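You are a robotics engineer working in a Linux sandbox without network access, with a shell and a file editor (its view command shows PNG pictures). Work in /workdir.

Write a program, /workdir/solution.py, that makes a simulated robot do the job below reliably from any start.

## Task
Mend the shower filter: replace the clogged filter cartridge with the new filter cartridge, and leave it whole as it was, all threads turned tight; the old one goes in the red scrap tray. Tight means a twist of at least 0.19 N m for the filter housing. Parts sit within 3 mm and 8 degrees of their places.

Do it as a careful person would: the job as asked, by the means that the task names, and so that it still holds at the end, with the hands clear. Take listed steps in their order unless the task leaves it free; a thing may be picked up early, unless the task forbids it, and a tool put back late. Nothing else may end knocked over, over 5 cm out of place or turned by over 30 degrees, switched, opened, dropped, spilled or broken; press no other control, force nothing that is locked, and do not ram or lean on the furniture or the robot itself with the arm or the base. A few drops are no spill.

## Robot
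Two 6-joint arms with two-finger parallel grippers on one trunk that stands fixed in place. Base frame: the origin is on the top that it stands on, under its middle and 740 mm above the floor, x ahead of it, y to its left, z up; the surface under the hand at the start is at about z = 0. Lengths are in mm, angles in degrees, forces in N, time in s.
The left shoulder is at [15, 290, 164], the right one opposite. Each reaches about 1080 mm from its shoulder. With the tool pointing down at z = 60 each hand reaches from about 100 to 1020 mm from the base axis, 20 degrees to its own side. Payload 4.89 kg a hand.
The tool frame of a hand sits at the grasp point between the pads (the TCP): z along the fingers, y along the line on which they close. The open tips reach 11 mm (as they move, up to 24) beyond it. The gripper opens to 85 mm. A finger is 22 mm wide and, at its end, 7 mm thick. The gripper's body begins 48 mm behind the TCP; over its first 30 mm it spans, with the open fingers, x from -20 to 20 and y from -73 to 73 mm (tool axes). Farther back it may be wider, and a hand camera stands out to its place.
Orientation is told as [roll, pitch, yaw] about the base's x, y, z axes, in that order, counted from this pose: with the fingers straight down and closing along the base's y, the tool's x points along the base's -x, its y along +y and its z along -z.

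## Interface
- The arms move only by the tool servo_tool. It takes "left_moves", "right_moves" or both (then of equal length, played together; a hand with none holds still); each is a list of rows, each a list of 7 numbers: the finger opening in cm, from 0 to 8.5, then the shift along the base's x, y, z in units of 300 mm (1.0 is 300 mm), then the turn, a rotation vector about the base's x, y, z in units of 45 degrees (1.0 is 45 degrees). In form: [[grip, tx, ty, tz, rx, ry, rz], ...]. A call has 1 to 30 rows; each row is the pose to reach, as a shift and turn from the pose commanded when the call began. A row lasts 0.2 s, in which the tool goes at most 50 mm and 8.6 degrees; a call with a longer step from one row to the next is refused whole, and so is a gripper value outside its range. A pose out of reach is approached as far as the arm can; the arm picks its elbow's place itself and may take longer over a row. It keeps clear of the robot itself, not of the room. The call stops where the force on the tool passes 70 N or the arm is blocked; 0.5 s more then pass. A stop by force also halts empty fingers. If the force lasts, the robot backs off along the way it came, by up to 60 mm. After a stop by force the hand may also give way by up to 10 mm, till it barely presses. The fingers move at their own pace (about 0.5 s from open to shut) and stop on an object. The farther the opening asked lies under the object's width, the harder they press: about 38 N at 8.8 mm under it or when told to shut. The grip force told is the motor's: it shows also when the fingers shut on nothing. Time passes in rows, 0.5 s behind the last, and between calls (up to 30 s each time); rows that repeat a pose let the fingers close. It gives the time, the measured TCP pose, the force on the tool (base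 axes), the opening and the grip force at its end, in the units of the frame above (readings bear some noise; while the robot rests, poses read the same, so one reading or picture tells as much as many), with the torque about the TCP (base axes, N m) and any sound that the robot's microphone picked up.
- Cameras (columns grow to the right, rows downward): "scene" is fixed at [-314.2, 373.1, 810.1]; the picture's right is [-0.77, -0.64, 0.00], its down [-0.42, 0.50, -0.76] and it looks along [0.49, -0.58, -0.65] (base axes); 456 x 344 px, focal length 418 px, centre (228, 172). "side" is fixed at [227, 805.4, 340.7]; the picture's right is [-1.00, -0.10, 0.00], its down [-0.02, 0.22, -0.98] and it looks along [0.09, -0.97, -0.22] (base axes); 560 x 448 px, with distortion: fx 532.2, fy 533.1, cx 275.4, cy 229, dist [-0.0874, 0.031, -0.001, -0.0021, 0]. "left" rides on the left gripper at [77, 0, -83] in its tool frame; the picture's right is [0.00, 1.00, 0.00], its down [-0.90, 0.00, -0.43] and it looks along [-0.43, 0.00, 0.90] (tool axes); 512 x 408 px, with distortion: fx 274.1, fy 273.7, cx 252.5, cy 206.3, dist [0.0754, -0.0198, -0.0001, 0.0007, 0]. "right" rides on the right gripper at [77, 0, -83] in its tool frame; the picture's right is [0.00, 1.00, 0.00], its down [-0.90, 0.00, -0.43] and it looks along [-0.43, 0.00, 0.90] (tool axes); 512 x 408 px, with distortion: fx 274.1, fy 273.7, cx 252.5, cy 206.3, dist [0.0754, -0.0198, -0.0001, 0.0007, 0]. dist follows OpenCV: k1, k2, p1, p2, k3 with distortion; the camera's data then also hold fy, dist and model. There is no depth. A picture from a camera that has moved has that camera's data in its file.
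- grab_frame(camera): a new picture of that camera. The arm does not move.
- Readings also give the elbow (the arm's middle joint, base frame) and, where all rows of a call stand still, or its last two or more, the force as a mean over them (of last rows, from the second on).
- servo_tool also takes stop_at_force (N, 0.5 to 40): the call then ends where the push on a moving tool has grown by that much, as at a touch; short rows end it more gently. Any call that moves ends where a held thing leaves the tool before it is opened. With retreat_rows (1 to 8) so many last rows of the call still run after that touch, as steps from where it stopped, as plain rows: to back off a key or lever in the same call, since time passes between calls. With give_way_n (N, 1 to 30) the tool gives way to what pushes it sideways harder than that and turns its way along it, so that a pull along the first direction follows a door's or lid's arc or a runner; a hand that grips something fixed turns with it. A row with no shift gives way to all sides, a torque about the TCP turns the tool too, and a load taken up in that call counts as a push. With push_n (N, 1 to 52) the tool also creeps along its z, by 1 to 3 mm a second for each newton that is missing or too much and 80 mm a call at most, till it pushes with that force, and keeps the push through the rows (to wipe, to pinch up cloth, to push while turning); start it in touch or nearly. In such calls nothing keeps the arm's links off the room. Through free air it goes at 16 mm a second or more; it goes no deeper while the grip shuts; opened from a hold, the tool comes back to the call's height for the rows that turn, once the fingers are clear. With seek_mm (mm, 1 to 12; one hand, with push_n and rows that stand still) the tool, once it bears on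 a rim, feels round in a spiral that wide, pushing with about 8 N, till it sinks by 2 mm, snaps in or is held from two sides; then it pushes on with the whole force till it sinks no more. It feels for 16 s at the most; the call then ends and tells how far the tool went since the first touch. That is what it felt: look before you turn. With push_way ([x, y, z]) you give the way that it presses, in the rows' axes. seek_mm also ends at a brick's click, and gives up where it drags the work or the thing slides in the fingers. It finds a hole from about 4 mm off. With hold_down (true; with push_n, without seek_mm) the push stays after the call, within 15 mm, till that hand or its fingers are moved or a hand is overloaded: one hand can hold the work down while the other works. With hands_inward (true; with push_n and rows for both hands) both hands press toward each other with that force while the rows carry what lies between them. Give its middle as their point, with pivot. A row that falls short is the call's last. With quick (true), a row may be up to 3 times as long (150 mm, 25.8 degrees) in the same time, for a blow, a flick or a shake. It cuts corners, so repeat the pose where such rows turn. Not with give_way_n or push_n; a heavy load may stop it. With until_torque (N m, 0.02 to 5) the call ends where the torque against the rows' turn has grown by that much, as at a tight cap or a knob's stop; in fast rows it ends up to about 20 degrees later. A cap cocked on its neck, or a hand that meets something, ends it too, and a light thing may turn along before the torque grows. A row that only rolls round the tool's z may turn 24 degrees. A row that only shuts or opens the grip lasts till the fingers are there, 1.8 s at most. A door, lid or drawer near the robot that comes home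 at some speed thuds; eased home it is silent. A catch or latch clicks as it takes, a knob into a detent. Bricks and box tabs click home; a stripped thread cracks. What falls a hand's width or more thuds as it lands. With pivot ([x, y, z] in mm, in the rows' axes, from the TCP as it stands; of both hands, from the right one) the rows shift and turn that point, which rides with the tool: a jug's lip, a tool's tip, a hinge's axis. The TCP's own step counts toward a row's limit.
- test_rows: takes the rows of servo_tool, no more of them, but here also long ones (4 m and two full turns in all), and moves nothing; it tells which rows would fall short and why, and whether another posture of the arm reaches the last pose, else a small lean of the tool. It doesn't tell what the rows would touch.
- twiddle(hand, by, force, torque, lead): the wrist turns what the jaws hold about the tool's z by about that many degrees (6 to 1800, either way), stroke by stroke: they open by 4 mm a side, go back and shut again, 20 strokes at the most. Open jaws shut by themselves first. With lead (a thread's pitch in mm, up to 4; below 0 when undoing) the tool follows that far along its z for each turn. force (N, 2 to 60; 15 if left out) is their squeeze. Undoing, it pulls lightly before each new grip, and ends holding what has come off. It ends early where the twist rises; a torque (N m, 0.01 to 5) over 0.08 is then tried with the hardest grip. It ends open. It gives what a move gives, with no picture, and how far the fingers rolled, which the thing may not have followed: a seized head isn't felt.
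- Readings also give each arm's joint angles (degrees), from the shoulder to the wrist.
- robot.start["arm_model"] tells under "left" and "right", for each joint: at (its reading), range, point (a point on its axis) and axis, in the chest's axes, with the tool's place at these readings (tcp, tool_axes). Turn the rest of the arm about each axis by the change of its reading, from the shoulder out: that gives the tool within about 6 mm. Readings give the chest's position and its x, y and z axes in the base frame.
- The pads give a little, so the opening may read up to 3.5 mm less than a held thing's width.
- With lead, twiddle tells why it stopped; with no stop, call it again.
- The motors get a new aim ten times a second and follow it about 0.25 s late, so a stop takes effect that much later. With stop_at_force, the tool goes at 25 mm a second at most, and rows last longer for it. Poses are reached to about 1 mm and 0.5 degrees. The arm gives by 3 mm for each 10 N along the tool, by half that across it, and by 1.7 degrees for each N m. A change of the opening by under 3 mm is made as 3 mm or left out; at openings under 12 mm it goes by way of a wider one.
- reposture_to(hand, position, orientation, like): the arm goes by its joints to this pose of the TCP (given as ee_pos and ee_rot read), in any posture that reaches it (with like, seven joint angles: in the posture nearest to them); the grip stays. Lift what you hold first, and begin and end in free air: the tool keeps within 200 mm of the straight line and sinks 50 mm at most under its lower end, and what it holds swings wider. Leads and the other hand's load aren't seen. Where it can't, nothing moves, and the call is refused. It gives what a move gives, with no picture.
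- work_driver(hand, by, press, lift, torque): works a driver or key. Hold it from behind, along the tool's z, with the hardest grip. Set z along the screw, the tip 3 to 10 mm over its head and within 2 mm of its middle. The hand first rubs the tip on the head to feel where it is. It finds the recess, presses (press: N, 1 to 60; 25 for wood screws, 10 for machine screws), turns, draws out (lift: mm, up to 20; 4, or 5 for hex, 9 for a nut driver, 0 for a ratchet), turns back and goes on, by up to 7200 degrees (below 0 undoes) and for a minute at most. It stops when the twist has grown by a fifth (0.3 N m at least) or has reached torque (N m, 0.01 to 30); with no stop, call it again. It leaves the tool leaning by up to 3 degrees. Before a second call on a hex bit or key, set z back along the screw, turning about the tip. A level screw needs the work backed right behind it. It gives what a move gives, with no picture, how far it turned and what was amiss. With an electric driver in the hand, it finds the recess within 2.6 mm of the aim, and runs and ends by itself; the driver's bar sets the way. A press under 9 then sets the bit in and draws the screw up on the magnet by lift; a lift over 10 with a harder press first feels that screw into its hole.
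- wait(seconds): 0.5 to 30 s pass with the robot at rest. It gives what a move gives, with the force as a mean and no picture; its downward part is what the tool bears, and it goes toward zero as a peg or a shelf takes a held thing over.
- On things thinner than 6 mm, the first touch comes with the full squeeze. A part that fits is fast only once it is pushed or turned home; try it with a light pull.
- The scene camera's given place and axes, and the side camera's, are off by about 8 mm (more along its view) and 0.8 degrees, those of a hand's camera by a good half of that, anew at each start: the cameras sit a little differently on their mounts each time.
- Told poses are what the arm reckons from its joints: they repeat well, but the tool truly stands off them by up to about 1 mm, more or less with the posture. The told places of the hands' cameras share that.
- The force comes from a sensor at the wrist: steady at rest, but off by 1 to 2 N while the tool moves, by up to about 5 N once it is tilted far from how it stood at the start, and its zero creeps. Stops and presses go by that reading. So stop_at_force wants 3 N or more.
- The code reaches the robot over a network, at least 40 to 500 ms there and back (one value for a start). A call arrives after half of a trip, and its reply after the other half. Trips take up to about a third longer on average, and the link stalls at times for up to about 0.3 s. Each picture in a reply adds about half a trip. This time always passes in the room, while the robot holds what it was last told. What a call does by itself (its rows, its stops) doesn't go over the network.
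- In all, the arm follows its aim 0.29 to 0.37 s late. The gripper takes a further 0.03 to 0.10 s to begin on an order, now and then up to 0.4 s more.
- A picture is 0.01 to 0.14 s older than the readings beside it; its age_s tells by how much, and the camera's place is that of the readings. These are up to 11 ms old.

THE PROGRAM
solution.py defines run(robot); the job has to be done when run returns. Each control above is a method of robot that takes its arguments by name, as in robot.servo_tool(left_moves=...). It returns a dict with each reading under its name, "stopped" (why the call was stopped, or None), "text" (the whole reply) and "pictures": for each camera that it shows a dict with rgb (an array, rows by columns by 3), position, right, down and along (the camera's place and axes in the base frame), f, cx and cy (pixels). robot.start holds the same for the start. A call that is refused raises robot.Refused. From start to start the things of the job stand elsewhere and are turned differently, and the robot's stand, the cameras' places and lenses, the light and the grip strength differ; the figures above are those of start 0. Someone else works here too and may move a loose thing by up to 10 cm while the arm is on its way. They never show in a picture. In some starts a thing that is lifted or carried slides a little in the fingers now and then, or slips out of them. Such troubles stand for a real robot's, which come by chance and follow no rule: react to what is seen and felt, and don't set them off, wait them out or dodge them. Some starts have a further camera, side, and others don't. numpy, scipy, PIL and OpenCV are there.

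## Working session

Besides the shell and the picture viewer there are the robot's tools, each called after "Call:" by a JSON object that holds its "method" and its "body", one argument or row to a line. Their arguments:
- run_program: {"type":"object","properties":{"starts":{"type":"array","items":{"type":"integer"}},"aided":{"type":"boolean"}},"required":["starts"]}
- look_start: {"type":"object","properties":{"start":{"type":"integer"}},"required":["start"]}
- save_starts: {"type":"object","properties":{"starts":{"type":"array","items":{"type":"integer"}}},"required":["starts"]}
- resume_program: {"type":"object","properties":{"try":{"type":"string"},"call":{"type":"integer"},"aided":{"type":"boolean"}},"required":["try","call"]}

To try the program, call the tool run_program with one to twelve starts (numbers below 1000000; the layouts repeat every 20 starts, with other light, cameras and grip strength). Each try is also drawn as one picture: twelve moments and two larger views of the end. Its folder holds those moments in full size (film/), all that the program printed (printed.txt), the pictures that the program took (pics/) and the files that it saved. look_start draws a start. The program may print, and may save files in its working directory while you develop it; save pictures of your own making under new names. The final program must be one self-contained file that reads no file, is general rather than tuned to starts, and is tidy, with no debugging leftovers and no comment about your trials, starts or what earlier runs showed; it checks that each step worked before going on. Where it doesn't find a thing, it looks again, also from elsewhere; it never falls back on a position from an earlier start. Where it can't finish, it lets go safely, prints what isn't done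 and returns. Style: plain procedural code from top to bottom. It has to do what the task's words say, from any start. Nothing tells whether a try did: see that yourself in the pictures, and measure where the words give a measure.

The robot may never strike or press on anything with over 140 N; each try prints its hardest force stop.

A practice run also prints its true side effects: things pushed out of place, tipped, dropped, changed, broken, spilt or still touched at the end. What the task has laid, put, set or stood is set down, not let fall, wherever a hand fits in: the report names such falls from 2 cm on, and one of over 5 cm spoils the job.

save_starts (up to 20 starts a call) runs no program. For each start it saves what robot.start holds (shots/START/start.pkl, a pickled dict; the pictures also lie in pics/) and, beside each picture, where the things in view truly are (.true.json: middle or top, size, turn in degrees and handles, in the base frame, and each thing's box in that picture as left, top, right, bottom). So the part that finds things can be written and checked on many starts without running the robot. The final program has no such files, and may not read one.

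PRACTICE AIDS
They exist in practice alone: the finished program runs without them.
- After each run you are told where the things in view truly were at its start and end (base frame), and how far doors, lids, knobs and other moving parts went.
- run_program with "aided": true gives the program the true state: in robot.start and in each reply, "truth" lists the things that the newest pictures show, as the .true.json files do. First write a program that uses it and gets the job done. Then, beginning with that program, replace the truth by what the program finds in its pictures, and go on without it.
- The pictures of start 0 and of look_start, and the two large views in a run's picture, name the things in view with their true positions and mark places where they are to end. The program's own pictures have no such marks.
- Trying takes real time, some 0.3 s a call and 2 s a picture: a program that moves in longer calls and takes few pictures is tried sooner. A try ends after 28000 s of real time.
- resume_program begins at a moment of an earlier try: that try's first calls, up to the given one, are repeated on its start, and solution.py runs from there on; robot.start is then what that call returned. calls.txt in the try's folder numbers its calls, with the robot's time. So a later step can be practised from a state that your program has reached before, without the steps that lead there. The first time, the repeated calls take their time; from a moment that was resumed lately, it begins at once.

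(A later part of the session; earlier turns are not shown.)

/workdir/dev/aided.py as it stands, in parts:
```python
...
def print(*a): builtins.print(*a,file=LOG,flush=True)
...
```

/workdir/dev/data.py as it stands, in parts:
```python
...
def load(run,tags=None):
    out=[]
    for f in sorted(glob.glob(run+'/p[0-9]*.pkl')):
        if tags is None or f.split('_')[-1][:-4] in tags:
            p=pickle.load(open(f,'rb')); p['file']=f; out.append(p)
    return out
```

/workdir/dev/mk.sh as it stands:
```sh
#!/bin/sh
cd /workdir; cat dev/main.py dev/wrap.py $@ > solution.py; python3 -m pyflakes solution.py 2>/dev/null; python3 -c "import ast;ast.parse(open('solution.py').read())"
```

Call:
{"method": "run_program", "body": {
  "starts": [10004,21105,32206,43307,54408,65509,76610,87711,98812,109913,121014,132115],
  "aided": false
}}

```text
start 10004: the program ran to its end; ended at 568 s after 350 calls; force stops 0; side effects: none; picture: runs/037_start10004/film.png
truly, at the start (base frame, mm): new filter cartridge middle [324.0, 75.0, 40.0], turned -179.0 degrees; strainer cap middle [255.0, 20.0, 128.0], turned -90.0 degrees; filter housing middle [255.0, 20.0, 110.0], turned -90.0 degrees; clogged filter cartridge middle [255.0, 20.0, 90.0], turned -90.0 degrees; scrap top [102.0, 237.0, 4.0], turned -93.0 degrees; leaflet middle [528.0, -33.0, 133.0], turned -97.0 degrees
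truly, at the end (base frame, mm): new filter cartridge middle [255.0, 20.0, 90.0], turned 179.0 degrees; strainer cap middle [256.0, 20.0, 128.0], turned -90.0 degrees; filter housing middle [255.0, 20.0, 110.0], turned -86.0 degrees; clogged filter cartridge middle [105.0, 239.0, 44.0], turned -90.0 degrees; scrap top [102.0, 237.0, 4.0], turned -93.0 degrees; red scrap tray middle [102.0, 237.0, 15.0], turned -93.0 degrees
The filter is mended and tight, and the clogged cartridge is in the tray.

start 21105: the program ran to its end; ended at 563 s after 346 calls; force stops 0; side effects: none; picture: runs/037_start21105/film.png
truly, at the start (base frame, mm): new filter cartridge middle [263.0, -197.0, 40.0], turned -101.0 degrees; strainer cap middle [355.0, 20.0, 128.0], turned -90.0 degrees; filter housing middle [355.0, 20.0, 110.0], turned -90.0 degrees; clogged filter cartridge middle [355.0, 20.0, 90.0], turned -90.0 degrees; scrap top [211.0, 188.0, 4.0], turned -54.0 degrees; leaflet middle [600.0, -66.0, 133.0], turned -83.0 degrees
truly, at the end (base frame, mm): new filter cartridge middle [356.0, 20.0, 90.0], turned -101.0 degrees; strainer cap middle [355.0, 20.0, 128.0], turned -90.0 degrees; filter housing middle [355.0, 20.0, 110.0], turned -84.0 degrees; clogged filter cartridge middle [212.0, 187.0, 44.0], turned -90.0 degrees; scrap top [211.0, 188.0, 4.0], turned -54.0 degrees; red scrap tray middle [211.0, 188.0, 15.0], turned -54.0 degrees
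The filter is mended and tight, and the clogged cartridge is in the tray.

start 32206: the program ran to its end; ended at 533 s after 324 calls; force stops 0; side effects: none; picture: runs/037_start32206/film.png
truly, at the start (base frame, mm): new filter cartridge middle [268.0, 32.0, 40.0], turned -94.0 degrees; strainer cap middle [305.0, -80.0, 128.0], turned -90.0 degrees; filter housing middle [305.0, -80.0, 110.0], turned -90.0 degrees; clogged filter cartridge middle [305.0, -80.0, 90.0], turned -90.0 degrees; scrap top [356.0, 186.0, 4.0], turned -84.0 degrees; leaflet middle [544.0, -178.0, 133.0], turned -72.0 degrees; red scrap tray middle [356.0, 186.0, 15.0], turned -84.0 degrees
truly, at the end (base frame, mm): new filter cartridge middle [305.0, -79.0, 90.0], turned -94.0 degrees; strainer cap middle [306.0, -80.0, 128.0], turned -90.0 degrees; filter housing middle [305.0, -80.0, 110.0], turned -84.0 degrees; clogged filter cartridge middle [357.0, 187.0, 44.0], turned -90.0 degrees; scrap top [356.0, 186.0, 4.0], turned -84.0 degrees; red scrap tray middle [356.0, 186.0, 15.0], turned -84.0 degrees
The filter is mended and tight, and the clogged cartridge is in the tray.

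start 43307: the program ran to its end; ended at 609 s after 323 calls; force stops 0; side effects: none; picture: runs/037_start43307/film.png
truly, at the start (base frame, mm): new filter cartridge middle [180.0, -185.0, 40.0], turned 2.0 degrees; strainer cap middle [255.0, 20.0, 128.0], turned -90.0 degrees; filter housing middle [255.0, 20.0, 110.0], turned -90.0 degrees; clogged filter cartridge middle [255.0, 20.0, 90.0], turned -90.0 degrees; scrap top [118.0, 149.0, 4.0], turned -103.0 degrees; leaflet middle [441.0, 147.0, 133.0], turned -83.0 degrees
truly, at the end (base frame, mm): new filter cartridge middle [255.0, 20.0, 90.0], turned 2.0 degrees; strainer cap middle [255.0, 20.0, 128.0], turned -100.0 degrees; filter housing middle [255.0, 20.0, 110.0], turned -78.0 degrees; clogged filter cartridge middle [118.0, 149.0, 44.0], turned -90.0 degrees; scrap top [118.0, 149.0, 4.0], turned -103.0 degrees; leaflet middle [441.0, 147.0, 133.0], turned -83.0 degrees; red scrap tray middle [118.0, 149.0, 15.0], turned -103.0 degrees
The filter is mended and tight, and the clogged cartridge is in the tray.

start 54408: the program ran to its end; ended at 496 s after 324 calls; force stops 0; side effects: none; picture: runs/037_start54408/film.png
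truly, at the start (base frame, mm): new filter cartridge middle [216.0, -157.0, 40.0], turned -105.0 degrees; strainer cap middle [355.0, -30.0, 128.0], turned -90.0 degrees; filter housing middle [355.0, -30.0, 110.0], turned -90.0 degrees; clogged filter cartridge middle [355.0, -30.0, 90.0], turned -90.0 degrees; scrap top [347.0, 231.0, 4.0], turned -102.0 degrees; leaflet middle [663.0, 77.0, 133.0], turned -91.0 degrees; red scrap tray middle [347.0, 231.0, 15.0], turned -102.0 degrees
truly, at the end (base frame, mm): new filter cartridge middle [355.0, -30.0, 90.0], turned -104.0 degrees; strainer cap middle [356.0, -30.0, 128.0], turned -90.0 degrees; filter housing middle [355.0, -30.0, 110.0], turned -84.0 degrees; clogged filter cartridge middle [348.0, 235.0, 44.0], turned -90.0 degrees; scrap top [347.0, 231.0, 4.0], turned -102.0 degrees; red scrap tray middle [347.0, 231.0, 15.0], turned -102.0 degrees
The filter is mended and tight, and the clogged cartridge is in the tray.

start 65509: the program ran to its end; ended at 529 s after 381 calls; force stops 0; side effects: none; picture: runs/037_start65509/film.png
truly, at the start (base frame, mm): new filter cartridge middle [156.0, -261.0, 40.0], turned -34.0 degrees; strainer cap middle [255.0, -30.0, 128.0], turned -90.0 degrees; filter housing middle [255.0, -30.0, 110.0], turned -90.0 degrees; clogged filter cartridge middle [255.0, -30.0, 90.0], turned -90.0 degrees; scrap top [136.0, 223.0, 4.0], turned -102.0 degrees; leaflet middle [519.0, 7.0, 133.0], turned -102.0 degrees
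truly, at the end (base frame, mm): new filter cartridge middle [255.0, -29.0, 90.0], turned -34.0 degrees; strainer cap middle [255.0, -29.0, 128.0], turned -90.0 degrees; filter housing middle [255.0, -30.0, 110.0], turned -83.0 degrees; clogged filter cartridge middle [138.0, 226.0, 44.0], turned -90.0 degrees; red scrap tray middle [136.0, 223.0, 15.0], turned -102.0 degrees
The filter is mended and tight, and the clogged cartridge is in the tray.

start 76610: the program ran to its end; ended at 750 s after 435 calls; force stops 0; side effects: none; picture: runs/037_start76610/film.png
truly, at the start (base frame, mm): new filter cartridge middle [325.0, -220.0, 40.0], turned 136.0 degrees; strainer cap middle [255.0, -130.0, 128.0], turned -90.0 degrees; filter housing middle [255.0, -130.0, 110.0], turned -90.0 degrees; clogged filter cartridge middle [255.0, -130.0, 90.0], turned -90.0 degrees; scrap top [182.0, 87.0, 4.0], turned -83.0 degrees; leaflet middle [510.0, -124.0, 133.0], turned -94.0 degrees; red scrap tray middle [182.0, 87.0, 15.0], turned -83.0 degrees
truly, at the end (base frame, mm): new filter cartridge middle [255.0, -130.0, 90.0], turned 137.0 degrees; strainer cap middle [255.0, -130.0, 128.0], turned -90.0 degrees; filter housing middle [255.0, -130.0, 110.0], turned -81.0 degrees; clogged filter cartridge middle [181.0, 88.0, 44.0], turned -90.0 degrees; scrap top [182.0, 87.0, 4.0], turned -83.0 degrees; red scrap tray middle [182.0, 87.0, 15.0], turned -83.0 degrees
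The filter is mended and tight, and the clogged cartridge is in the tray.

start 87711: the program ran to its end; ended at 495 s after 322 calls; force stops 0; side effects: none; picture: runs/037_start87711/film.png
truly, at the start (base frame, mm): new filter cartridge middle [361.0, -240.0, 40.0], turned 120.0 degrees; strainer cap middle [355.0, -80.0, 128.0], turned -90.0 degrees; filter housing middle [355.0, -80.0, 110.0], turned -90.0 degrees; clogged filter cartridge middle [355.0, -80.0, 90.0], turned -90.0 degrees; scrap top [263.0, 190.0, 4.0], turned -75.0 degrees; leaflet middle [603.0, -47.0, 133.0], turned -78.0 degrees; red scrap tray middle [263.0, 190.0, 15.0], turned -75.0 degrees
truly, at the end (base frame, mm): new filter cartridge middle [355.0, -79.0, 90.0], turned 121.0 degrees; strainer cap middle [355.0, -80.0, 128.0], turned -90.0 degrees; filter housing middle [355.0, -80.0, 110.0], turned -81.0 degrees; clogged filter cartridge middle [263.0, 193.0, 44.0], turned -90.0 degrees; scrap top [263.0, 190.0, 4.0], turned -75.0 degrees; red scrap tray middle [263.0, 190.0, 15.0], turned -75.0 degrees
The filter is mended and tight, and the clogged cartridge is in the tray.

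start 98812: the program ran to its end; ended at 609 s after 324 calls; force stops 0; side effects: none; picture: runs/037_start98812/film.png
truly, at the start (base frame, mm): new filter cartridge middle [338.0, -191.0, 40.0], turned -46.0 degrees; strainer cap middle [255.0, -80.0, 128.0], turned -90.0 degrees; filter housing middle [255.0, -80.0, 110.0], turned -90.0 degrees; clogged filter cartridge middle [255.0, -80.0, 90.0], turned -90.0 degrees; scrap top [339.0, 195.0, 4.0], turned -57.0 degrees; leaflet middle [532.0, -188.0, 133.0], turned -94.0 degrees; red scrap tray middle [339.0, 195.0, 15.0], turned -57.0 degrees
truly, at the end (base frame, mm): new filter cartridge middle [255.0, -81.0, 90.0], turned -47.0 degrees; strainer cap middle [256.0, -81.0, 128.0], turned -90.0 degrees; filter housing middle [255.0, -80.0, 110.0], turned -88.0 degrees; clogged filter cartridge middle [338.0, 194.0, 44.0], turned -90.0 degrees; red scrap tray middle [339.0, 195.0, 15.0], turned -57.0 degrees
The filter is mended and tight, and the clogged cartridge is in the tray.

start 109913: the program ran to its end; ended at 1337 s after 731 calls; force stops 0; side effects: none; picture: runs/037_start109913/film.png
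truly, at the start (base frame, mm): new filter cartridge middle [348.0, -161.0, 40.0], turned -180.0 degrees; strainer cap middle [205.0, -30.0, 128.0], turned -90.0 degrees; filter housing middle [205.0, -30.0, 110.0], turned -90.0 degrees; clogged filter cartridge middle [205.0, -30.0, 90.0], turned -90.0 degrees; scrap top [299.0, 189.0, 4.0], turned -77.0 degrees; leaflet middle [509.0, -65.0, 133.0], turned -85.0 degrees; red scrap tray middle [299.0, 189.0, 15.0], turned -77.0 degrees
truly, at the end (base frame, mm): new filter cartridge middle [205.0, -30.0, 90.0], turned 173.0 degrees; strainer cap middle [205.0, -30.0, 128.0], turned -90.0 degrees; filter housing middle [205.0, -30.0, 110.0], turned -86.0 degrees; clogged filter cartridge middle [304.0, 200.0, 25.0], turned -77.0 degrees; scrap top [305.0, 195.0, 4.0], turned -74.0 degrees; red scrap tray middle [305.0, 195.0, 15.0], turned -74.0 degrees
The filter is mended and tight, and the clogged cartridge is in the tray.

start 121014: the program ran to its end; ended at 637 s after 349 calls; force stops 0; side effects: none; picture: runs/037_start121014/film.png
truly, at the start (base frame, mm): new filter cartridge middle [147.0, -218.0, 40.0], turned -174.0 degrees; strainer cap middle [255.0, -130.0, 128.0], turned -90.0 degrees; filter housing middle [255.0, -130.0, 110.0], turned -90.0 degrees; clogged filter cartridge middle [255.0, -130.0, 90.0], turned -90.0 degrees; scrap top [144.0, 9.0, 4.0], turned -95.0 degrees; leaflet middle [467.0, -114.0, 133.0], turned -78.0 degrees; red scrap tray middle [144.0, 9.0, 15.0], turned -95.0 degrees
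truly, at the end (base frame, mm): new filter cartridge middle [255.0, -130.0, 90.0], turned -174.0 degrees; strainer cap middle [254.0, -130.0, 128.0], turned -91.0 degrees; filter housing middle [255.0, -130.0, 110.0], turned -80.0 degrees; clogged filter cartridge middle [144.0, 11.0, 44.0], turned 60.0 degrees; scrap top [144.0, 9.0, 4.0], turned -95.0 degrees; red scrap tray middle [144.0, 9.0, 15.0], turned -95.0 degrees
The filter is mended and tight, and the clogged cartridge is in the tray.

start 132115: the program ran to its end; ended at 474 s after 322 calls; force stops 0; side effects: none; picture: runs/037_start132115/film.png
truly, at the start (base frame, mm): new filter cartridge middle [180.0, -207.0, 40.0], turned -86.0 degrees; filter housing middle [305.0, -30.0, 110.0], turned -90.0 degrees; clogged filter cartridge middle [305.0, -30.0, 90.0], turned -90.0 degrees; scrap top [245.0, 203.0, 4.0], turned -124.0 degrees; leaflet middle [537.0, -127.0, 133.0], turned -110.0 degrees; red scrap tray middle [245.0, 203.0, 15.0], turned -124.0 degrees
truly, at the end (base frame, mm): new filter cartridge middle [305.0, -30.0, 90.0], turned -86.0 degrees; filter housing middle [305.0, -30.0, 110.0], turned -79.0 degrees; clogged filter cartridge middle [246.0, 203.0, 44.0], turned -90.0 degrees; scrap top [245.0, 203.0, 4.0], turned -124.0 degrees; red scrap tray middle [245.0, 203.0, 15.0], turned -124.0 degrees
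The filter is mended and tight, and the clogged cartridge is in the tray.
```

View /workdir/runs/037_start109913/film.png

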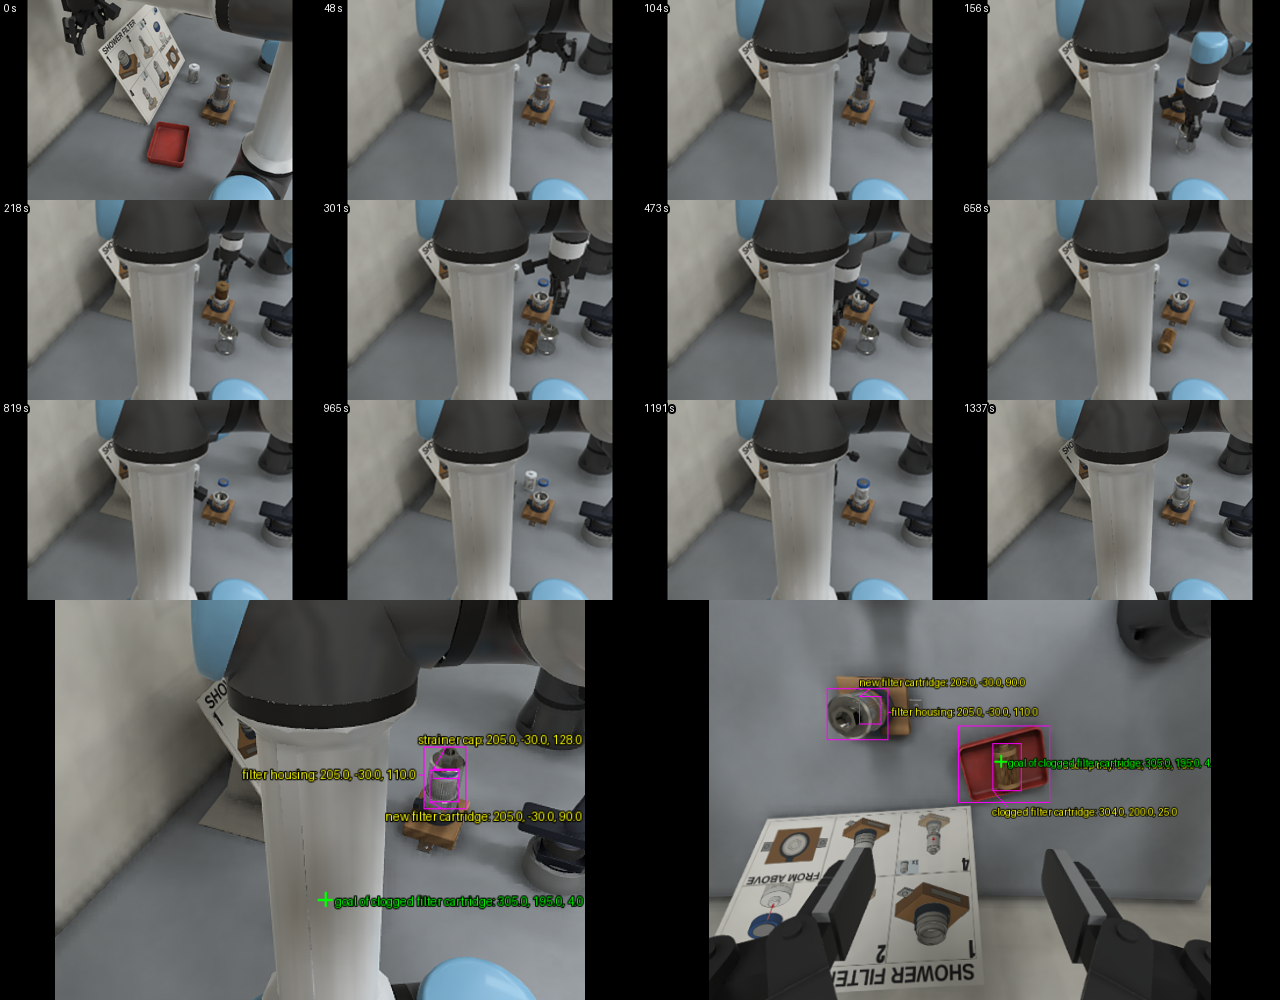

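View /workdir/runs/037_start132115/film.png

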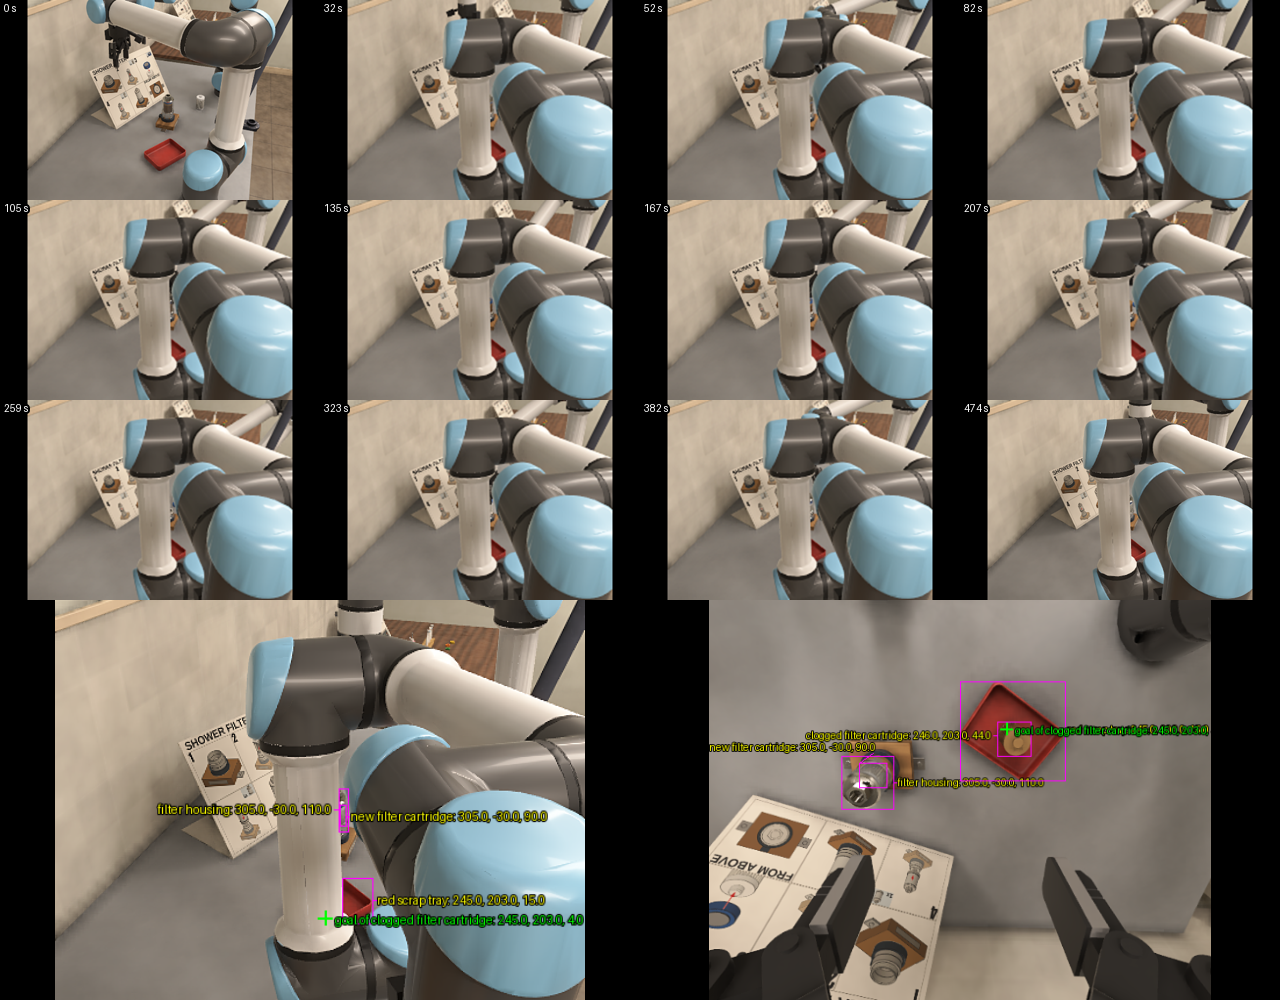

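```bash
cd /workdir; ls runs/037_start109913/pics | grep -c right.png; cat runs/037_start109913/pics/010_right.json; python3 - <<'E'
import json,glob,numpy as np
out=[]
for f in sorted(glob.glob('/workdir/runs/037_start109913/pics/*_right.json')):
    j=json.load(open(f)); p=np.array(j['position']); a=np.array(j['along']); d=np.array(j['down'])
    z=0.9*a-0.43*d; x=-0.43*a-0.9*d; t=p-77*x+83*z
    out.append(f"{f[-14:-11]}:{t[0]:.0f},{t[1]:.0f},{t[2]:.0f}")
print(' '.join(out))
E
```

```text
121
{"position": [153.0, 109.9, 502.4], "right": [-0.0006, 1.0, 0.0], "down": [0.903, 0.0006, 0.4294], "along": [0.4294, 0.0004, -0.903], "f": 274.1, "cx": 252.5, "cy": 206.3, "fy": 273.7, "dist": [0.0754, -0.0198, -0.0001, 0.0007, 0], "model": "radial", "age_s": 0.025}000:570,-313,335 007:230,-170,420 010:230,110,419 014:399,-31,420 020:161,-33,320 027:200,16,230 033:249,-23,321 039:211,-73,230 050:204,-31,137 054:204,-30,137 086:139,119,240 094:140,119,79 098:139,120,163 104:229,-170,419 109:230,109,420 117:205,-31,231 122:204,-30,146 130:229,-195,179 138:230,-196,24 141:229,-196,110 147:230,-170,420 152:230,109,420 160:205,-30,211 164:204,-31,126 176:230,-170,420 182:229,111,419 188:400,-31,419 194:144,120,200 199:170,178,200 205:229,149,200 210:200,93,200 219:139,119,161 223:137,119,76 234:230,-170,419 239:230,109,420 245:400,-30,420 251:150,122,201 256:178,178,200 261:235,150,200 267:206,92,199 288:230,-170,420 293:230,110,419 298:399,-30,419 304:184,124,200 309:215,179,200 314:270,148,200 320:238,93,200 328:136,119,161 332:137,118,76 340:335,-60,199 347:334,-60,77 350:335,-60,162 356:230,-170,419 361:230,110,420 381:230,-170,420 386:230,110,420 391:399,-30,420 397:151,121,200 402:180,177,199 407:237,149,200 412:208,93,199 420:195,140,117 424:194,140,32 434:230,-170,420 439:230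,109,420 445:400,-30,420 450:157,126,200 455:186,182,200 460:242,153,200 466:213,97,200 473:200,145,117 477:200,146,32 485:299,196,139 492:299,196,37 495:299,196,121 500:230,-171,420 505:230,110,419 512:347,-160,162 517:347,-161,77 527:230,-170,420 532:230,109,420 537:399,-30,420 545:334,-173,161 549:334,-173,76 560:230,-170,419 565:230,109,420 570:400,-30,420 576:236,-128,200 581:290,-97,200 586:323,-152,200 591:268,-184,201 598:274,-141,162 603:272,-142,76 613:230,-170,420 618:230,110,420 623:400,-31,420 630:270,-140,161 635:270,-141,76 642:221,-89,190 650:206,-30,125 653:205,-31,207 658:230,-171,420 663:230,109,420 671:230,-196,109 675:231,-196,24 682:203,-91,150 690:203,-30,146 693:202,-31,228 698:230,-170,421 703:230,110,421 710:332,-60,161 715:333,-60,76 722:265,-31,200 730:205,-30,148 733:204,-30,230 738:230,-170,420 743:230,109,420 776:205,-30,137 780:204,-30,222 785:231,-170,420 790:230,110,419
```

```bash
cd /workdir && python3 - <<'E'
import json,glob,numpy as np,cv2
fs=sorted(glob.glob('/workdir/runs/037_start132115/pics/*_right.png'))
print([f[-13:-10] for f in fs])
sel=fs[-16:-4]
ims=[cv2.resize(cv2.imread(f),None,fx=.62,fy=.62,interpolation=cv2.INTER_AREA) for f in sel]
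for im,f in zip(ims,sel): cv2.putText(im,f[-13:-10],(4,16),0,.6,(0,255,255),2)
cv2.imwrite('dev/o.png',np.vstack([np.hstack(ims[i:i+4]) for i in (0,4,8)]))
E
sh dev/mk.sh
```

```text
['000', '006', '010', '014', '020', '026', '032', '038', '049', '052', '084', '093', '096', '102', '107', '115', '120', '127', '136', '139', '144', '150', '158', '162', '170', '178', '181', '186', '192', '199', '204', '211', '220', '223', '229', '234', '241', '246', '253', '262', '265', '270', '275', '283', '287', '295', '303', '306', '312', '317', '349', '352', '357', '362']
```

View /workdir/dev/o.png

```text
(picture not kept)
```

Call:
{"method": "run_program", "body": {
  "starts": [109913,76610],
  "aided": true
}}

```text
start 109913: the program ran to its end; ended at 717 s after 399 calls; force stops 0; side effects: none; picture: runs/038_start109913/film.png
truly, at the start (base frame, mm): new filter cartridge middle [348.0, -161.0, 40.0], turned -180.0 degrees; strainer cap middle [205.0, -30.0, 128.0], turned -90.0 degrees; filter housing middle [205.0, -30.0, 110.0], turned -90.0 degrees; clogged filter cartridge middle [205.0, -30.0, 90.0], turned -90.0 degrees; scrap top [299.0, 189.0, 4.0], turned -77.0 degrees; leaflet middle [509.0, -65.0, 133.0], turned -85.0 degrees; red scrap tray middle [299.0, 189.0, 15.0], turned -77.0 degrees
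truly, at the end (base frame, mm): new filter cartridge middle [204.0, -29.0, 90.0], turned -172.0 degrees; strainer cap middle [204.0, -29.0, 128.0], turned -87.0 degrees; filter housing middle [205.0, -30.0, 110.0], turned -87.0 degrees; clogged filter cartridge middle [298.0, 190.0, 44.0], turned -90.0 degrees; scrap top [299.0, 189.0, 4.0], turned -77.0 degrees; red scrap tray middle [299.0, 189.0, 15.0], turned -77.0 degrees
The filter is mended and tight, and the clogged cartridge is in the tray.

start 76610: the program ran to its end; ended at 543 s after 326 calls; force stops 0; side effects: none; picture: runs/038_start76610/film.png
truly, at the start (base frame, mm): new filter cartridge middle [325.0, -220.0, 40.0], turned 136.0 degrees; strainer cap middle [255.0, -130.0, 128.0], turned -90.0 degrees; filter housing middle [255.0, -130.0, 110.0], turned -90.0 degrees; clogged filter cartridge middle [255.0, -130.0, 90.0], turned -90.0 degrees; scrap top [182.0, 87.0, 4.0], turned -83.0 degrees; leaflet middle [510.0, -124.0, 133.0], turned -94.0 degrees; red scrap tray middle [182.0, 87.0, 15.0], turned -83.0 degrees
truly, at the end (base frame, mm): new filter cartridge middle [255.0, -130.0, 90.0], turned 136.0 degrees; strainer cap middle [256.0, -130.0, 128.0], turned -96.0 degrees; filter housing middle [255.0, -130.0, 110.0], turned -83.0 degrees; clogged filter cartridge middle [181.0, 87.0, 44.0], turned -90.0 degrees; scrap top [182.0, 87.0, 4.0], turned -83.0 degrees; red scrap tray middle [182.0, 87.0, 15.0], turned -83.0 degrees
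The filter is mended and tight, and the clogged cartridge is in the tray.
```

```bash
cd /workdir && cp dev/main.py solution.py; python3 dev/sum.py 'runs/038*' | cut -c1-3500
```

```text
runs/038_start76610 542.8 s: cal err [-0.7 0. 0. ] | search new 0.74 err [-1. -0.2 -2.3] tilt 0/0 | T:hou | T:str | T:clo | T:new | T:str | T:hou | tq -0.21

runs/038_start109913 715.8 s: cal err [-0.4 -0.5 0. ] | search new 0.82 err [-0.4 0. -1.2] tilt 1/0 | T:hou | lie [-3.5 84.9 -3. ] err [-1.6 -1. 1.2] 3/0 | high 2.33 | T:str | T:clo | T:new |  309.6 c174 < take -> False  | search new 0.77 err [-5.6 -1.3 0.9] tilt 8/0 | search new 0.95 err [2. 0.5 1.1] tilt 6/0 | T:new | T:str | T:hou |  523.8 c302 STOP servo_tool {} stopped in row 5 (right hand): the held thing left the tool; the commanded pose is now the measured one [143.1, 120.9, 146.0] [-0.3, 0.3, - |  523.8 c302 < put -> False  | search housing 0.73 err [-1.6 0. -0.5] tilt 1/0 | T:hou | lie [-4.4 90.5 -3.8] err [1.7 0.4 1.3] 4/3 | high 66.16 |  602.6 c341 STOP servo_tool {'push_n': 8, 'seek_mm': 4} stopped in row 3 (right hand): it sank and bears again, or is held from two sides; the commanded pose is now t [20 | tq -0.22
```

```bash
cd /workdir && python3 - <<'E'
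import json,glob,numpy as np,cv2
ns=[164,182,223,239,293,332,361,386,424,439,477,492,505,517,527,549,560,603,613,635]
ims=[cv2.resize(cv2.imread(f'/workdir/runs/037_start109913/pics/{n:03d}_right.png'),None,fx=.62,fy=.62,interpolation=cv2.INTER_AREA) for n in ns]
for im,n in zip(ims,ns): cv2.putText(im,str(n),(4,16),0,.6,(0,255,255),2)
cv2.imwrite('dev/o.png',np.vstack([np.hstack(ims[i:i+4]) for i in range(0,20,4)]))
E
```

```text
(no output)
```

View /workdir/dev/o.png

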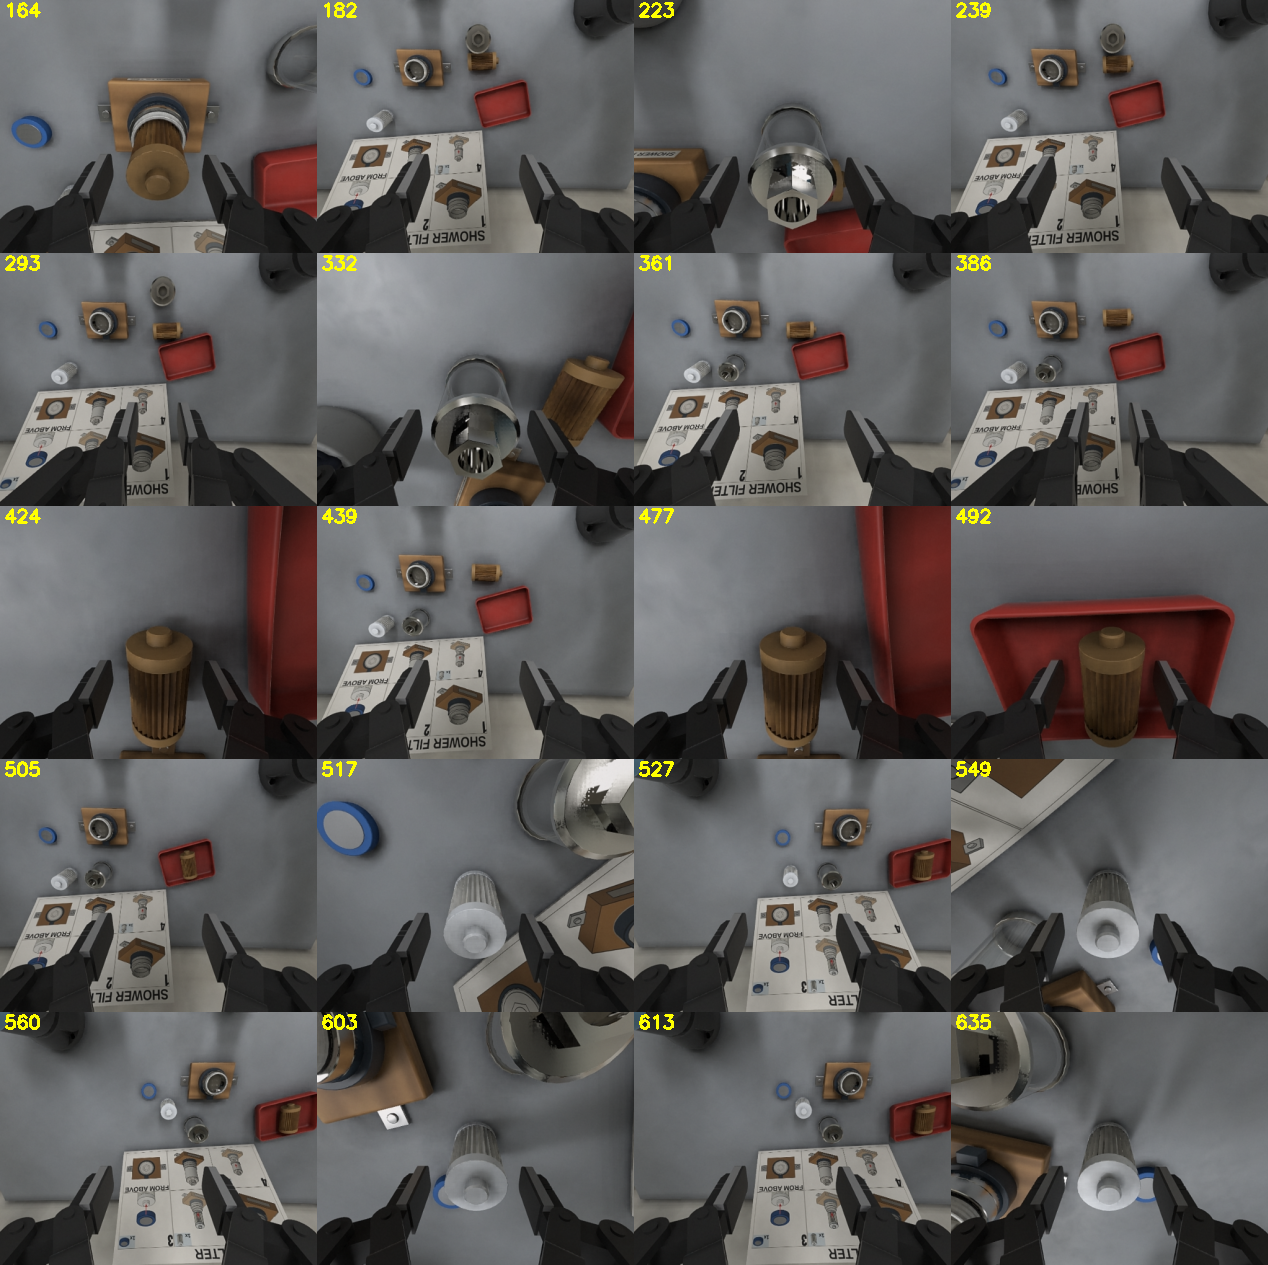

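```bash
cd /workdir && cmp solution.py runs/037_start109913/solution.py && echo same
```

```text
same
```

Call:
{"method": "run_program", "body": {
  "starts": [243216,354317,465418,576519,687620,798721,809822,910923,150024,260125,370226,480327],
  "aided": false
}}

```text
start 243216: the program ran to its end; ended at 473 s after 324 calls; force stops 0; side effects: none; picture: runs/039_start243216/film.png
truly, at the start (base frame, mm): new filter cartridge middle [217.0, -175.0, 40.0], turned 130.0 degrees; strainer cap middle [305.0, -80.0, 128.0], turned -90.0 degrees; filter housing middle [305.0, -80.0, 110.0], turned -90.0 degrees; clogged filter cartridge middle [305.0, -80.0, 90.0], turned -90.0 degrees; scrap top [224.0, 102.0, 4.0], turned -48.0 degrees; leaflet middle [475.0, -103.0, 133.0], turned -85.0 degrees; red scrap tray middle [224.0, 102.0, 15.0], turned -48.0 degrees
truly, at the end (base frame, mm): new filter cartridge middle [305.0, -79.0, 90.0], turned 131.0 degrees; strainer cap middle [306.0, -79.0, 128.0], turned -90.0 degrees; filter housing middle [305.0, -80.0, 110.0], turned -84.0 degrees; clogged filter cartridge middle [224.0, 103.0, 44.0], turned -89.0 degrees; scrap top [224.0, 102.0, 4.0], turned -48.0 degrees; red scrap tray middle [224.0, 102.0, 15.0], turned -48.0 degrees
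The filter is mended and tight, and the clogged cartridge is in the tray.

start 354317: the program ran to its end; ended at 644 s after 376 calls; force stops 0; side effects: none; picture: runs/039_start354317/film.png
truly, at the start (base frame, mm): new filter cartridge middle [366.0, -94.0, 40.0], turned -111.0 degrees; strainer cap middle [355.0, 20.0, 128.0], turned -90.0 degrees; filter housing middle [355.0, 20.0, 110.0], turned -90.0 degrees; clogged filter cartridge middle [355.0, 20.0, 90.0], turned -90.0 degrees; scrap top [226.0, 148.0, 4.0], turned -111.0 degrees; leaflet middle [594.0, 132.0, 133.0], turned -95.0 degrees
truly, at the end (base frame, mm): new filter cartridge middle [354.0, 20.0, 90.0], turned -111.0 degrees; strainer cap middle [355.0, 20.0, 128.0], turned -90.0 degrees; filter housing middle [355.0, 20.0, 110.0], turned -83.0 degrees; clogged filter cartridge middle [211.0, 159.0, 25.0], turned 70.0 degrees; scrap top [210.0, 158.0, 4.0], turned -108.0 degrees; red scrap tray middle [210.0, 158.0, 15.0], turned -108.0 degrees
The filter is mended and tight, and the clogged cartridge is in the tray.

start 465418: the program ran to its end; ended at 601 s after 388 calls; force stops 0; side effects: none; picture: runs/039_start465418/film.png
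truly, at the start (base frame, mm): new filter cartridge middle [450.0, 16.0, 40.0], turned -56.0 degrees; strainer cap middle [355.0, 70.0, 128.0], turned -90.0 degrees; filter housing middle [355.0, 70.0, 110.0], turned -90.0 degrees; clogged filter cartridge middle [355.0, 70.0, 90.0], turned -90.0 degrees; scrap top [189.0, 197.0, 4.0], turned -76.0 degrees; leaflet middle [639.0, 167.0, 133.0], turned -102.0 degrees
truly, at the end (base frame, mm): new filter cartridge middle [355.0, 70.0, 90.0], turned -56.0 degrees; strainer cap middle [355.0, 70.0, 128.0], turned -107.0 degrees; filter housing middle [355.0, 70.0, 110.0], turned -88.0 degrees; clogged filter cartridge middle [189.0, 198.0, 44.0], turned -93.0 degrees; scrap top [189.0, 197.0, 4.0], turned -76.0 degrees; red scrap tray middle [189.0, 197.0, 15.0], turned -76.0 degrees
The filter is mended and tight, and the clogged cartridge is in the tray.

start 576519: the program ran to its end; ended at 466 s after 324 calls; force stops 0; side effects: none; picture: runs/039_start576519/film.png
truly, at the start (base frame, mm): new filter cartridge middle [187.0, -142.0, 40.0], turned 87.0 degrees; strainer cap middle [305.0, -80.0, 128.0], turned -90.0 degrees; filter housing middle [305.0, -80.0, 110.0], turned -90.0 degrees; clogged filter cartridge middle [305.0, -80.0, 90.0], turned -90.0 degrees; scrap top [284.0, 118.0, 4.0], turned -66.0 degrees; leaflet middle [537.0, 40.0, 133.0], turned -102.0 degrees; red scrap tray middle [284.0, 118.0, 15.0], turned -66.0 degrees
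truly, at the end (base frame, mm): new filter cartridge middle [305.0, -80.0, 90.0], turned 87.0 degrees; strainer cap middle [305.0, -80.0, 128.0], turned -91.0 degrees; filter housing middle [305.0, -80.0, 110.0], turned -83.0 degrees; clogged filter cartridge middle [283.0, 120.0, 44.0], turned -90.0 degrees; scrap top [284.0, 118.0, 4.0], turned -66.0 degrees; red scrap tray middle [284.0, 118.0, 15.0], turned -66.0 degrees
The filter is mended and tight, and the clogged cartridge is in the tray.

start 687620: the program ran to its end; ended at 589 s after 349 calls; force stops 0; side effects: none; picture: runs/039_start687620/film.png
truly, at the start (base frame, mm): new filter cartridge middle [103.0, -122.0, 40.0], turned 71.0 degrees; strainer cap middle [255.0, -80.0, 128.0], turned -90.0 degrees; filter housing middle [255.0, -80.0, 110.0], turned -90.0 degrees; clogged filter cartridge middle [255.0, -80.0, 90.0], turned -90.0 degrees; scrap top [215.0, 130.0, 4.0], turned -80.0 degrees; leaflet middle [447.0, -98.0, 133.0], turned -83.0 degrees
truly, at the end (base frame, mm): new filter cartridge middle [256.0, -80.0, 90.0], turned 71.0 degrees; strainer cap middle [255.0, -81.0, 128.0], turned -90.0 degrees; filter housing middle [255.0, -80.0, 110.0], turned -86.0 degrees; clogged filter cartridge middle [216.0, 130.0, 44.0], turned -90.0 degrees; scrap top [215.0, 130.0, 4.0], turned -80.0 degrees; red scrap tray middle [215.0, 130.0, 15.0], turned -80.0 degrees; leaflet middle [447.0, -98.0, 133.0], turned -83.0 degrees
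The filter is mended and tight, and the clogged cartridge is in the tray.

start 798721: the program ran to its end; ended at 587 s after 371 calls; force stops 0; side effects: none; picture: runs/039_start798721/film.png
truly, at the start (base frame, mm): new filter cartridge middle [409.0, -339.0, 40.0], turned -44.0 degrees; strainer cap middle [305.0, -80.0, 128.0], turned -90.0 degrees; filter housing middle [305.0, -80.0, 110.0], turned -90.0 degrees; clogged filter cartridge middle [305.0, -80.0, 90.0], turned -90.0 degrees; scrap top [175.0, 117.0, 4.0], turned -61.0 degrees; leaflet middle [544.0, 43.0, 133.0], turned -103.0 degrees; red scrap tray middle [175.0, 117.0, 15.0], turned -61.0 degrees
truly, at the end (base frame, mm): new filter cartridge middle [305.0, -79.0, 90.0], turned -21.0 degrees; strainer cap middle [305.0, -80.0, 128.0], turned -90.0 degrees; filter housing middle [305.0, -80.0, 110.0], turned -84.0 degrees; clogged filter cartridge middle [177.0, 119.0, 44.0], turned -90.0 degrees; scrap top [175.0, 117.0, 4.0], turned -61.0 degrees; red scrap tray middle [175.0, 117.0, 15.0], turned -61.0 degrees
The filter is mended and tight, and the clogged cartridge is in the tray.

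start 809822: the program ran to its end; ended at 490 s after 322 calls; force stops 0; side effects: none; picture: runs/039_start809822/film.png
truly, at the start (base frame, mm): new filter cartridge middle [319.0, -59.0, 40.0], turned -44.0 degrees; strainer cap middle [355.0, 70.0, 128.0], turned -90.0 degrees; filter housing middle [355.0, 70.0, 110.0], turned -90.0 degrees; clogged filter cartridge middle [355.0, 70.0, 90.0], turned -90.0 degrees; scrap top [304.0, 311.0, 4.0], turned -92.0 degrees; leaflet middle [625.0, 102.0, 133.0], turned -83.0 degrees; red scrap tray middle [304.0, 311.0, 15.0], turned -92.0 degrees
truly, at the end (base frame, mm): new filter cartridge middle [355.0, 71.0, 90.0], turned -44.0 degrees; strainer cap middle [356.0, 71.0, 128.0], turned -90.0 degrees; filter housing middle [355.0, 70.0, 110.0], turned -81.0 degrees; clogged filter cartridge middle [305.0, 315.0, 44.0], turned -90.0 degrees; scrap top [304.0, 311.0, 4.0], turned -92.0 degrees
The filter is mended and tight, and the clogged cartridge is in the tray.

start 910923: the program ran to its end; ended at 554 s after 323 calls; force stops 0; side effects: none; picture: runs/039_start910923/film.png
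truly, at the start (base frame, mm): new filter cartridge middle [271.0, -70.0, 40.0], turned -120.0 degrees; strainer cap middle [305.0, 70.0, 128.0], turned -90.0 degrees; filter housing middle [305.0, 70.0, 110.0], turned -90.0 degrees; clogged filter cartridge middle [305.0, 70.0, 90.0], turned -90.0 degrees; scrap top [138.0, 242.0, 4.0], turned -71.0 degrees; leaflet middle [548.0, 76.0, 133.0], turned -108.0 degrees
truly, at the end (base frame, mm): new filter cartridge middle [305.0, 71.0, 90.0], turned -120.0 degrees; strainer cap middle [305.0, 71.0, 128.0], turned -90.0 degrees; filter housing middle [305.0, 70.0, 110.0], turned -83.0 degrees; clogged filter cartridge middle [137.0, 245.0, 44.0], turned -90.0 degrees; scrap top [138.0, 242.0, 4.0], turned -71.0 degrees; red scrap tray middle [138.0, 242.0, 15.0], turned -71.0 degrees
The filter is mended and tight, and the clogged cartridge is in the tray.

start 150024: the program ran to its end; ended at 612 s after 355 calls; force stops 0; side effects: none; picture: runs/039_start150024/film.png
truly, at the start (base frame, mm): new filter cartridge middle [324.0, 75.0, 40.0], turned -179.0 degrees; filter housing middle [255.0, 20.0, 110.0], turned -90.0 degrees; clogged filter cartridge middle [255.0, 20.0, 90.0], turned -90.0 degrees; scrap top [102.0, 237.0, 4.0], turned -93.0 degrees; leaflet middle [528.0, -33.0, 133.0], turned -97.0 degrees
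truly, at the end (base frame, mm): new filter cartridge middle [255.0, 20.0, 90.0], turned -178.0 degrees; filter housing middle [255.0, 20.0, 110.0], turned -84.0 degrees; clogged filter cartridge middle [108.0, 238.0, 44.0], turned -90.0 degrees; scrap top [102.0, 237.0, 4.0], turned -93.0 degrees
The filter is mended and tight, and the clogged cartridge is in the tray.

start 260125: the program ran to its end; ended at 530 s after 324 calls; force stops 0; side effects: none; picture: runs/039_start260125/film.png
truly, at the start (base frame, mm): new filter cartridge middle [263.0, -197.0, 40.0], turned -101.0 degrees; strainer cap middle [355.0, 20.0, 128.0], turned -90.0 degrees; filter housing middle [355.0, 20.0, 110.0], turned -90.0 degrees; clogged filter cartridge middle [355.0, 20.0, 90.0], turned -90.0 degrees; scrap top [211.0, 188.0, 4.0], turned -54.0 degrees; leaflet middle [600.0, -66.0, 133.0], turned -83.0 degrees
truly, at the end (base frame, mm): new filter cartridge middle [356.0, 20.0, 90.0], turned -101.0 degrees; strainer cap middle [356.0, 20.0, 128.0], turned -90.0 degrees; filter housing middle [355.0, 20.0, 110.0], turned -87.0 degrees; clogged filter cartridge middle [212.0, 190.0, 44.0], turned -90.0 degrees; scrap top [211.0, 188.0, 4.0], turned -54.0 degrees; red scrap tray middle [211.0, 188.0, 15.0], turned -54.0 degrees
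The filter is mended and tight, and the clogged cartridge is in the tray.

start 370226: the program ran to its end; ended at 552 s after 349 calls; force stops 0; side effects: none; picture: runs/039_start370226/film.png
truly, at the start (base frame, mm): new filter cartridge middle [268.0, 32.0, 40.0], turned -94.0 degrees; strainer cap middle [305.0, -80.0, 128.0], turned -90.0 degrees; filter housing middle [305.0, -80.0, 110.0], turned -90.0 degrees; clogged filter cartridge middle [305.0, -80.0, 90.0], turned -90.0 degrees; scrap top [356.0, 186.0, 4.0], turned -84.0 degrees; leaflet middle [544.0, -178.0, 133.0], turned -72.0 degrees; red scrap tray middle [356.0, 186.0, 15.0], turned -84.0 degrees
truly, at the end (base frame, mm): new filter cartridge middle [305.0, -80.0, 90.0], turned -93.0 degrees; strainer cap middle [305.0, -80.0, 128.0], turned -90.0 degrees; filter housing middle [305.0, -80.0, 110.0], turned -82.0 degrees; clogged filter cartridge middle [354.0, 185.0, 44.0], turned -90.0 degrees; red scrap tray middle [356.0, 186.0, 15.0], turned -84.0 degrees
The filter is mended and tight, and the clogged cartridge is in the tray.

start 480327: the program ran to its end; ended at 521 s after 355 calls; force stops 0; side effects: none; picture: runs/039_start480327/film.png
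truly, at the start (base frame, mm): new filter cartridge middle [179.0, -185.0, 40.0], turned 2.0 degrees; filter housing middle [255.0, 20.0, 110.0], turned -90.0 degrees; clogged filter cartridge middle [255.0, 20.0, 90.0], turned -90.0 degrees; scrap top [118.0, 149.0, 4.0], turned -103.0 degrees; leaflet middle [441.0, 147.0, 133.0], turned -83.0 degrees
truly, at the end (base frame, mm): new filter cartridge middle [256.0, 19.0, 90.0], turned 2.0 degrees; filter housing middle [255.0, 20.0, 110.0], turned -82.0 degrees; clogged filter cartridge middle [121.0, 150.0, 44.0], turned -90.0 degrees; scrap top [118.0, 149.0, 4.0], turned -103.0 degrees; leaflet middle [441.0, 147.0, 133.0], turned -83.0 degrees; red scrap tray middle [118.0, 149.0, 15.0], turned -103.0 degrees
The filter is mended and tight, and the clogged cartridge is in the tray.
```

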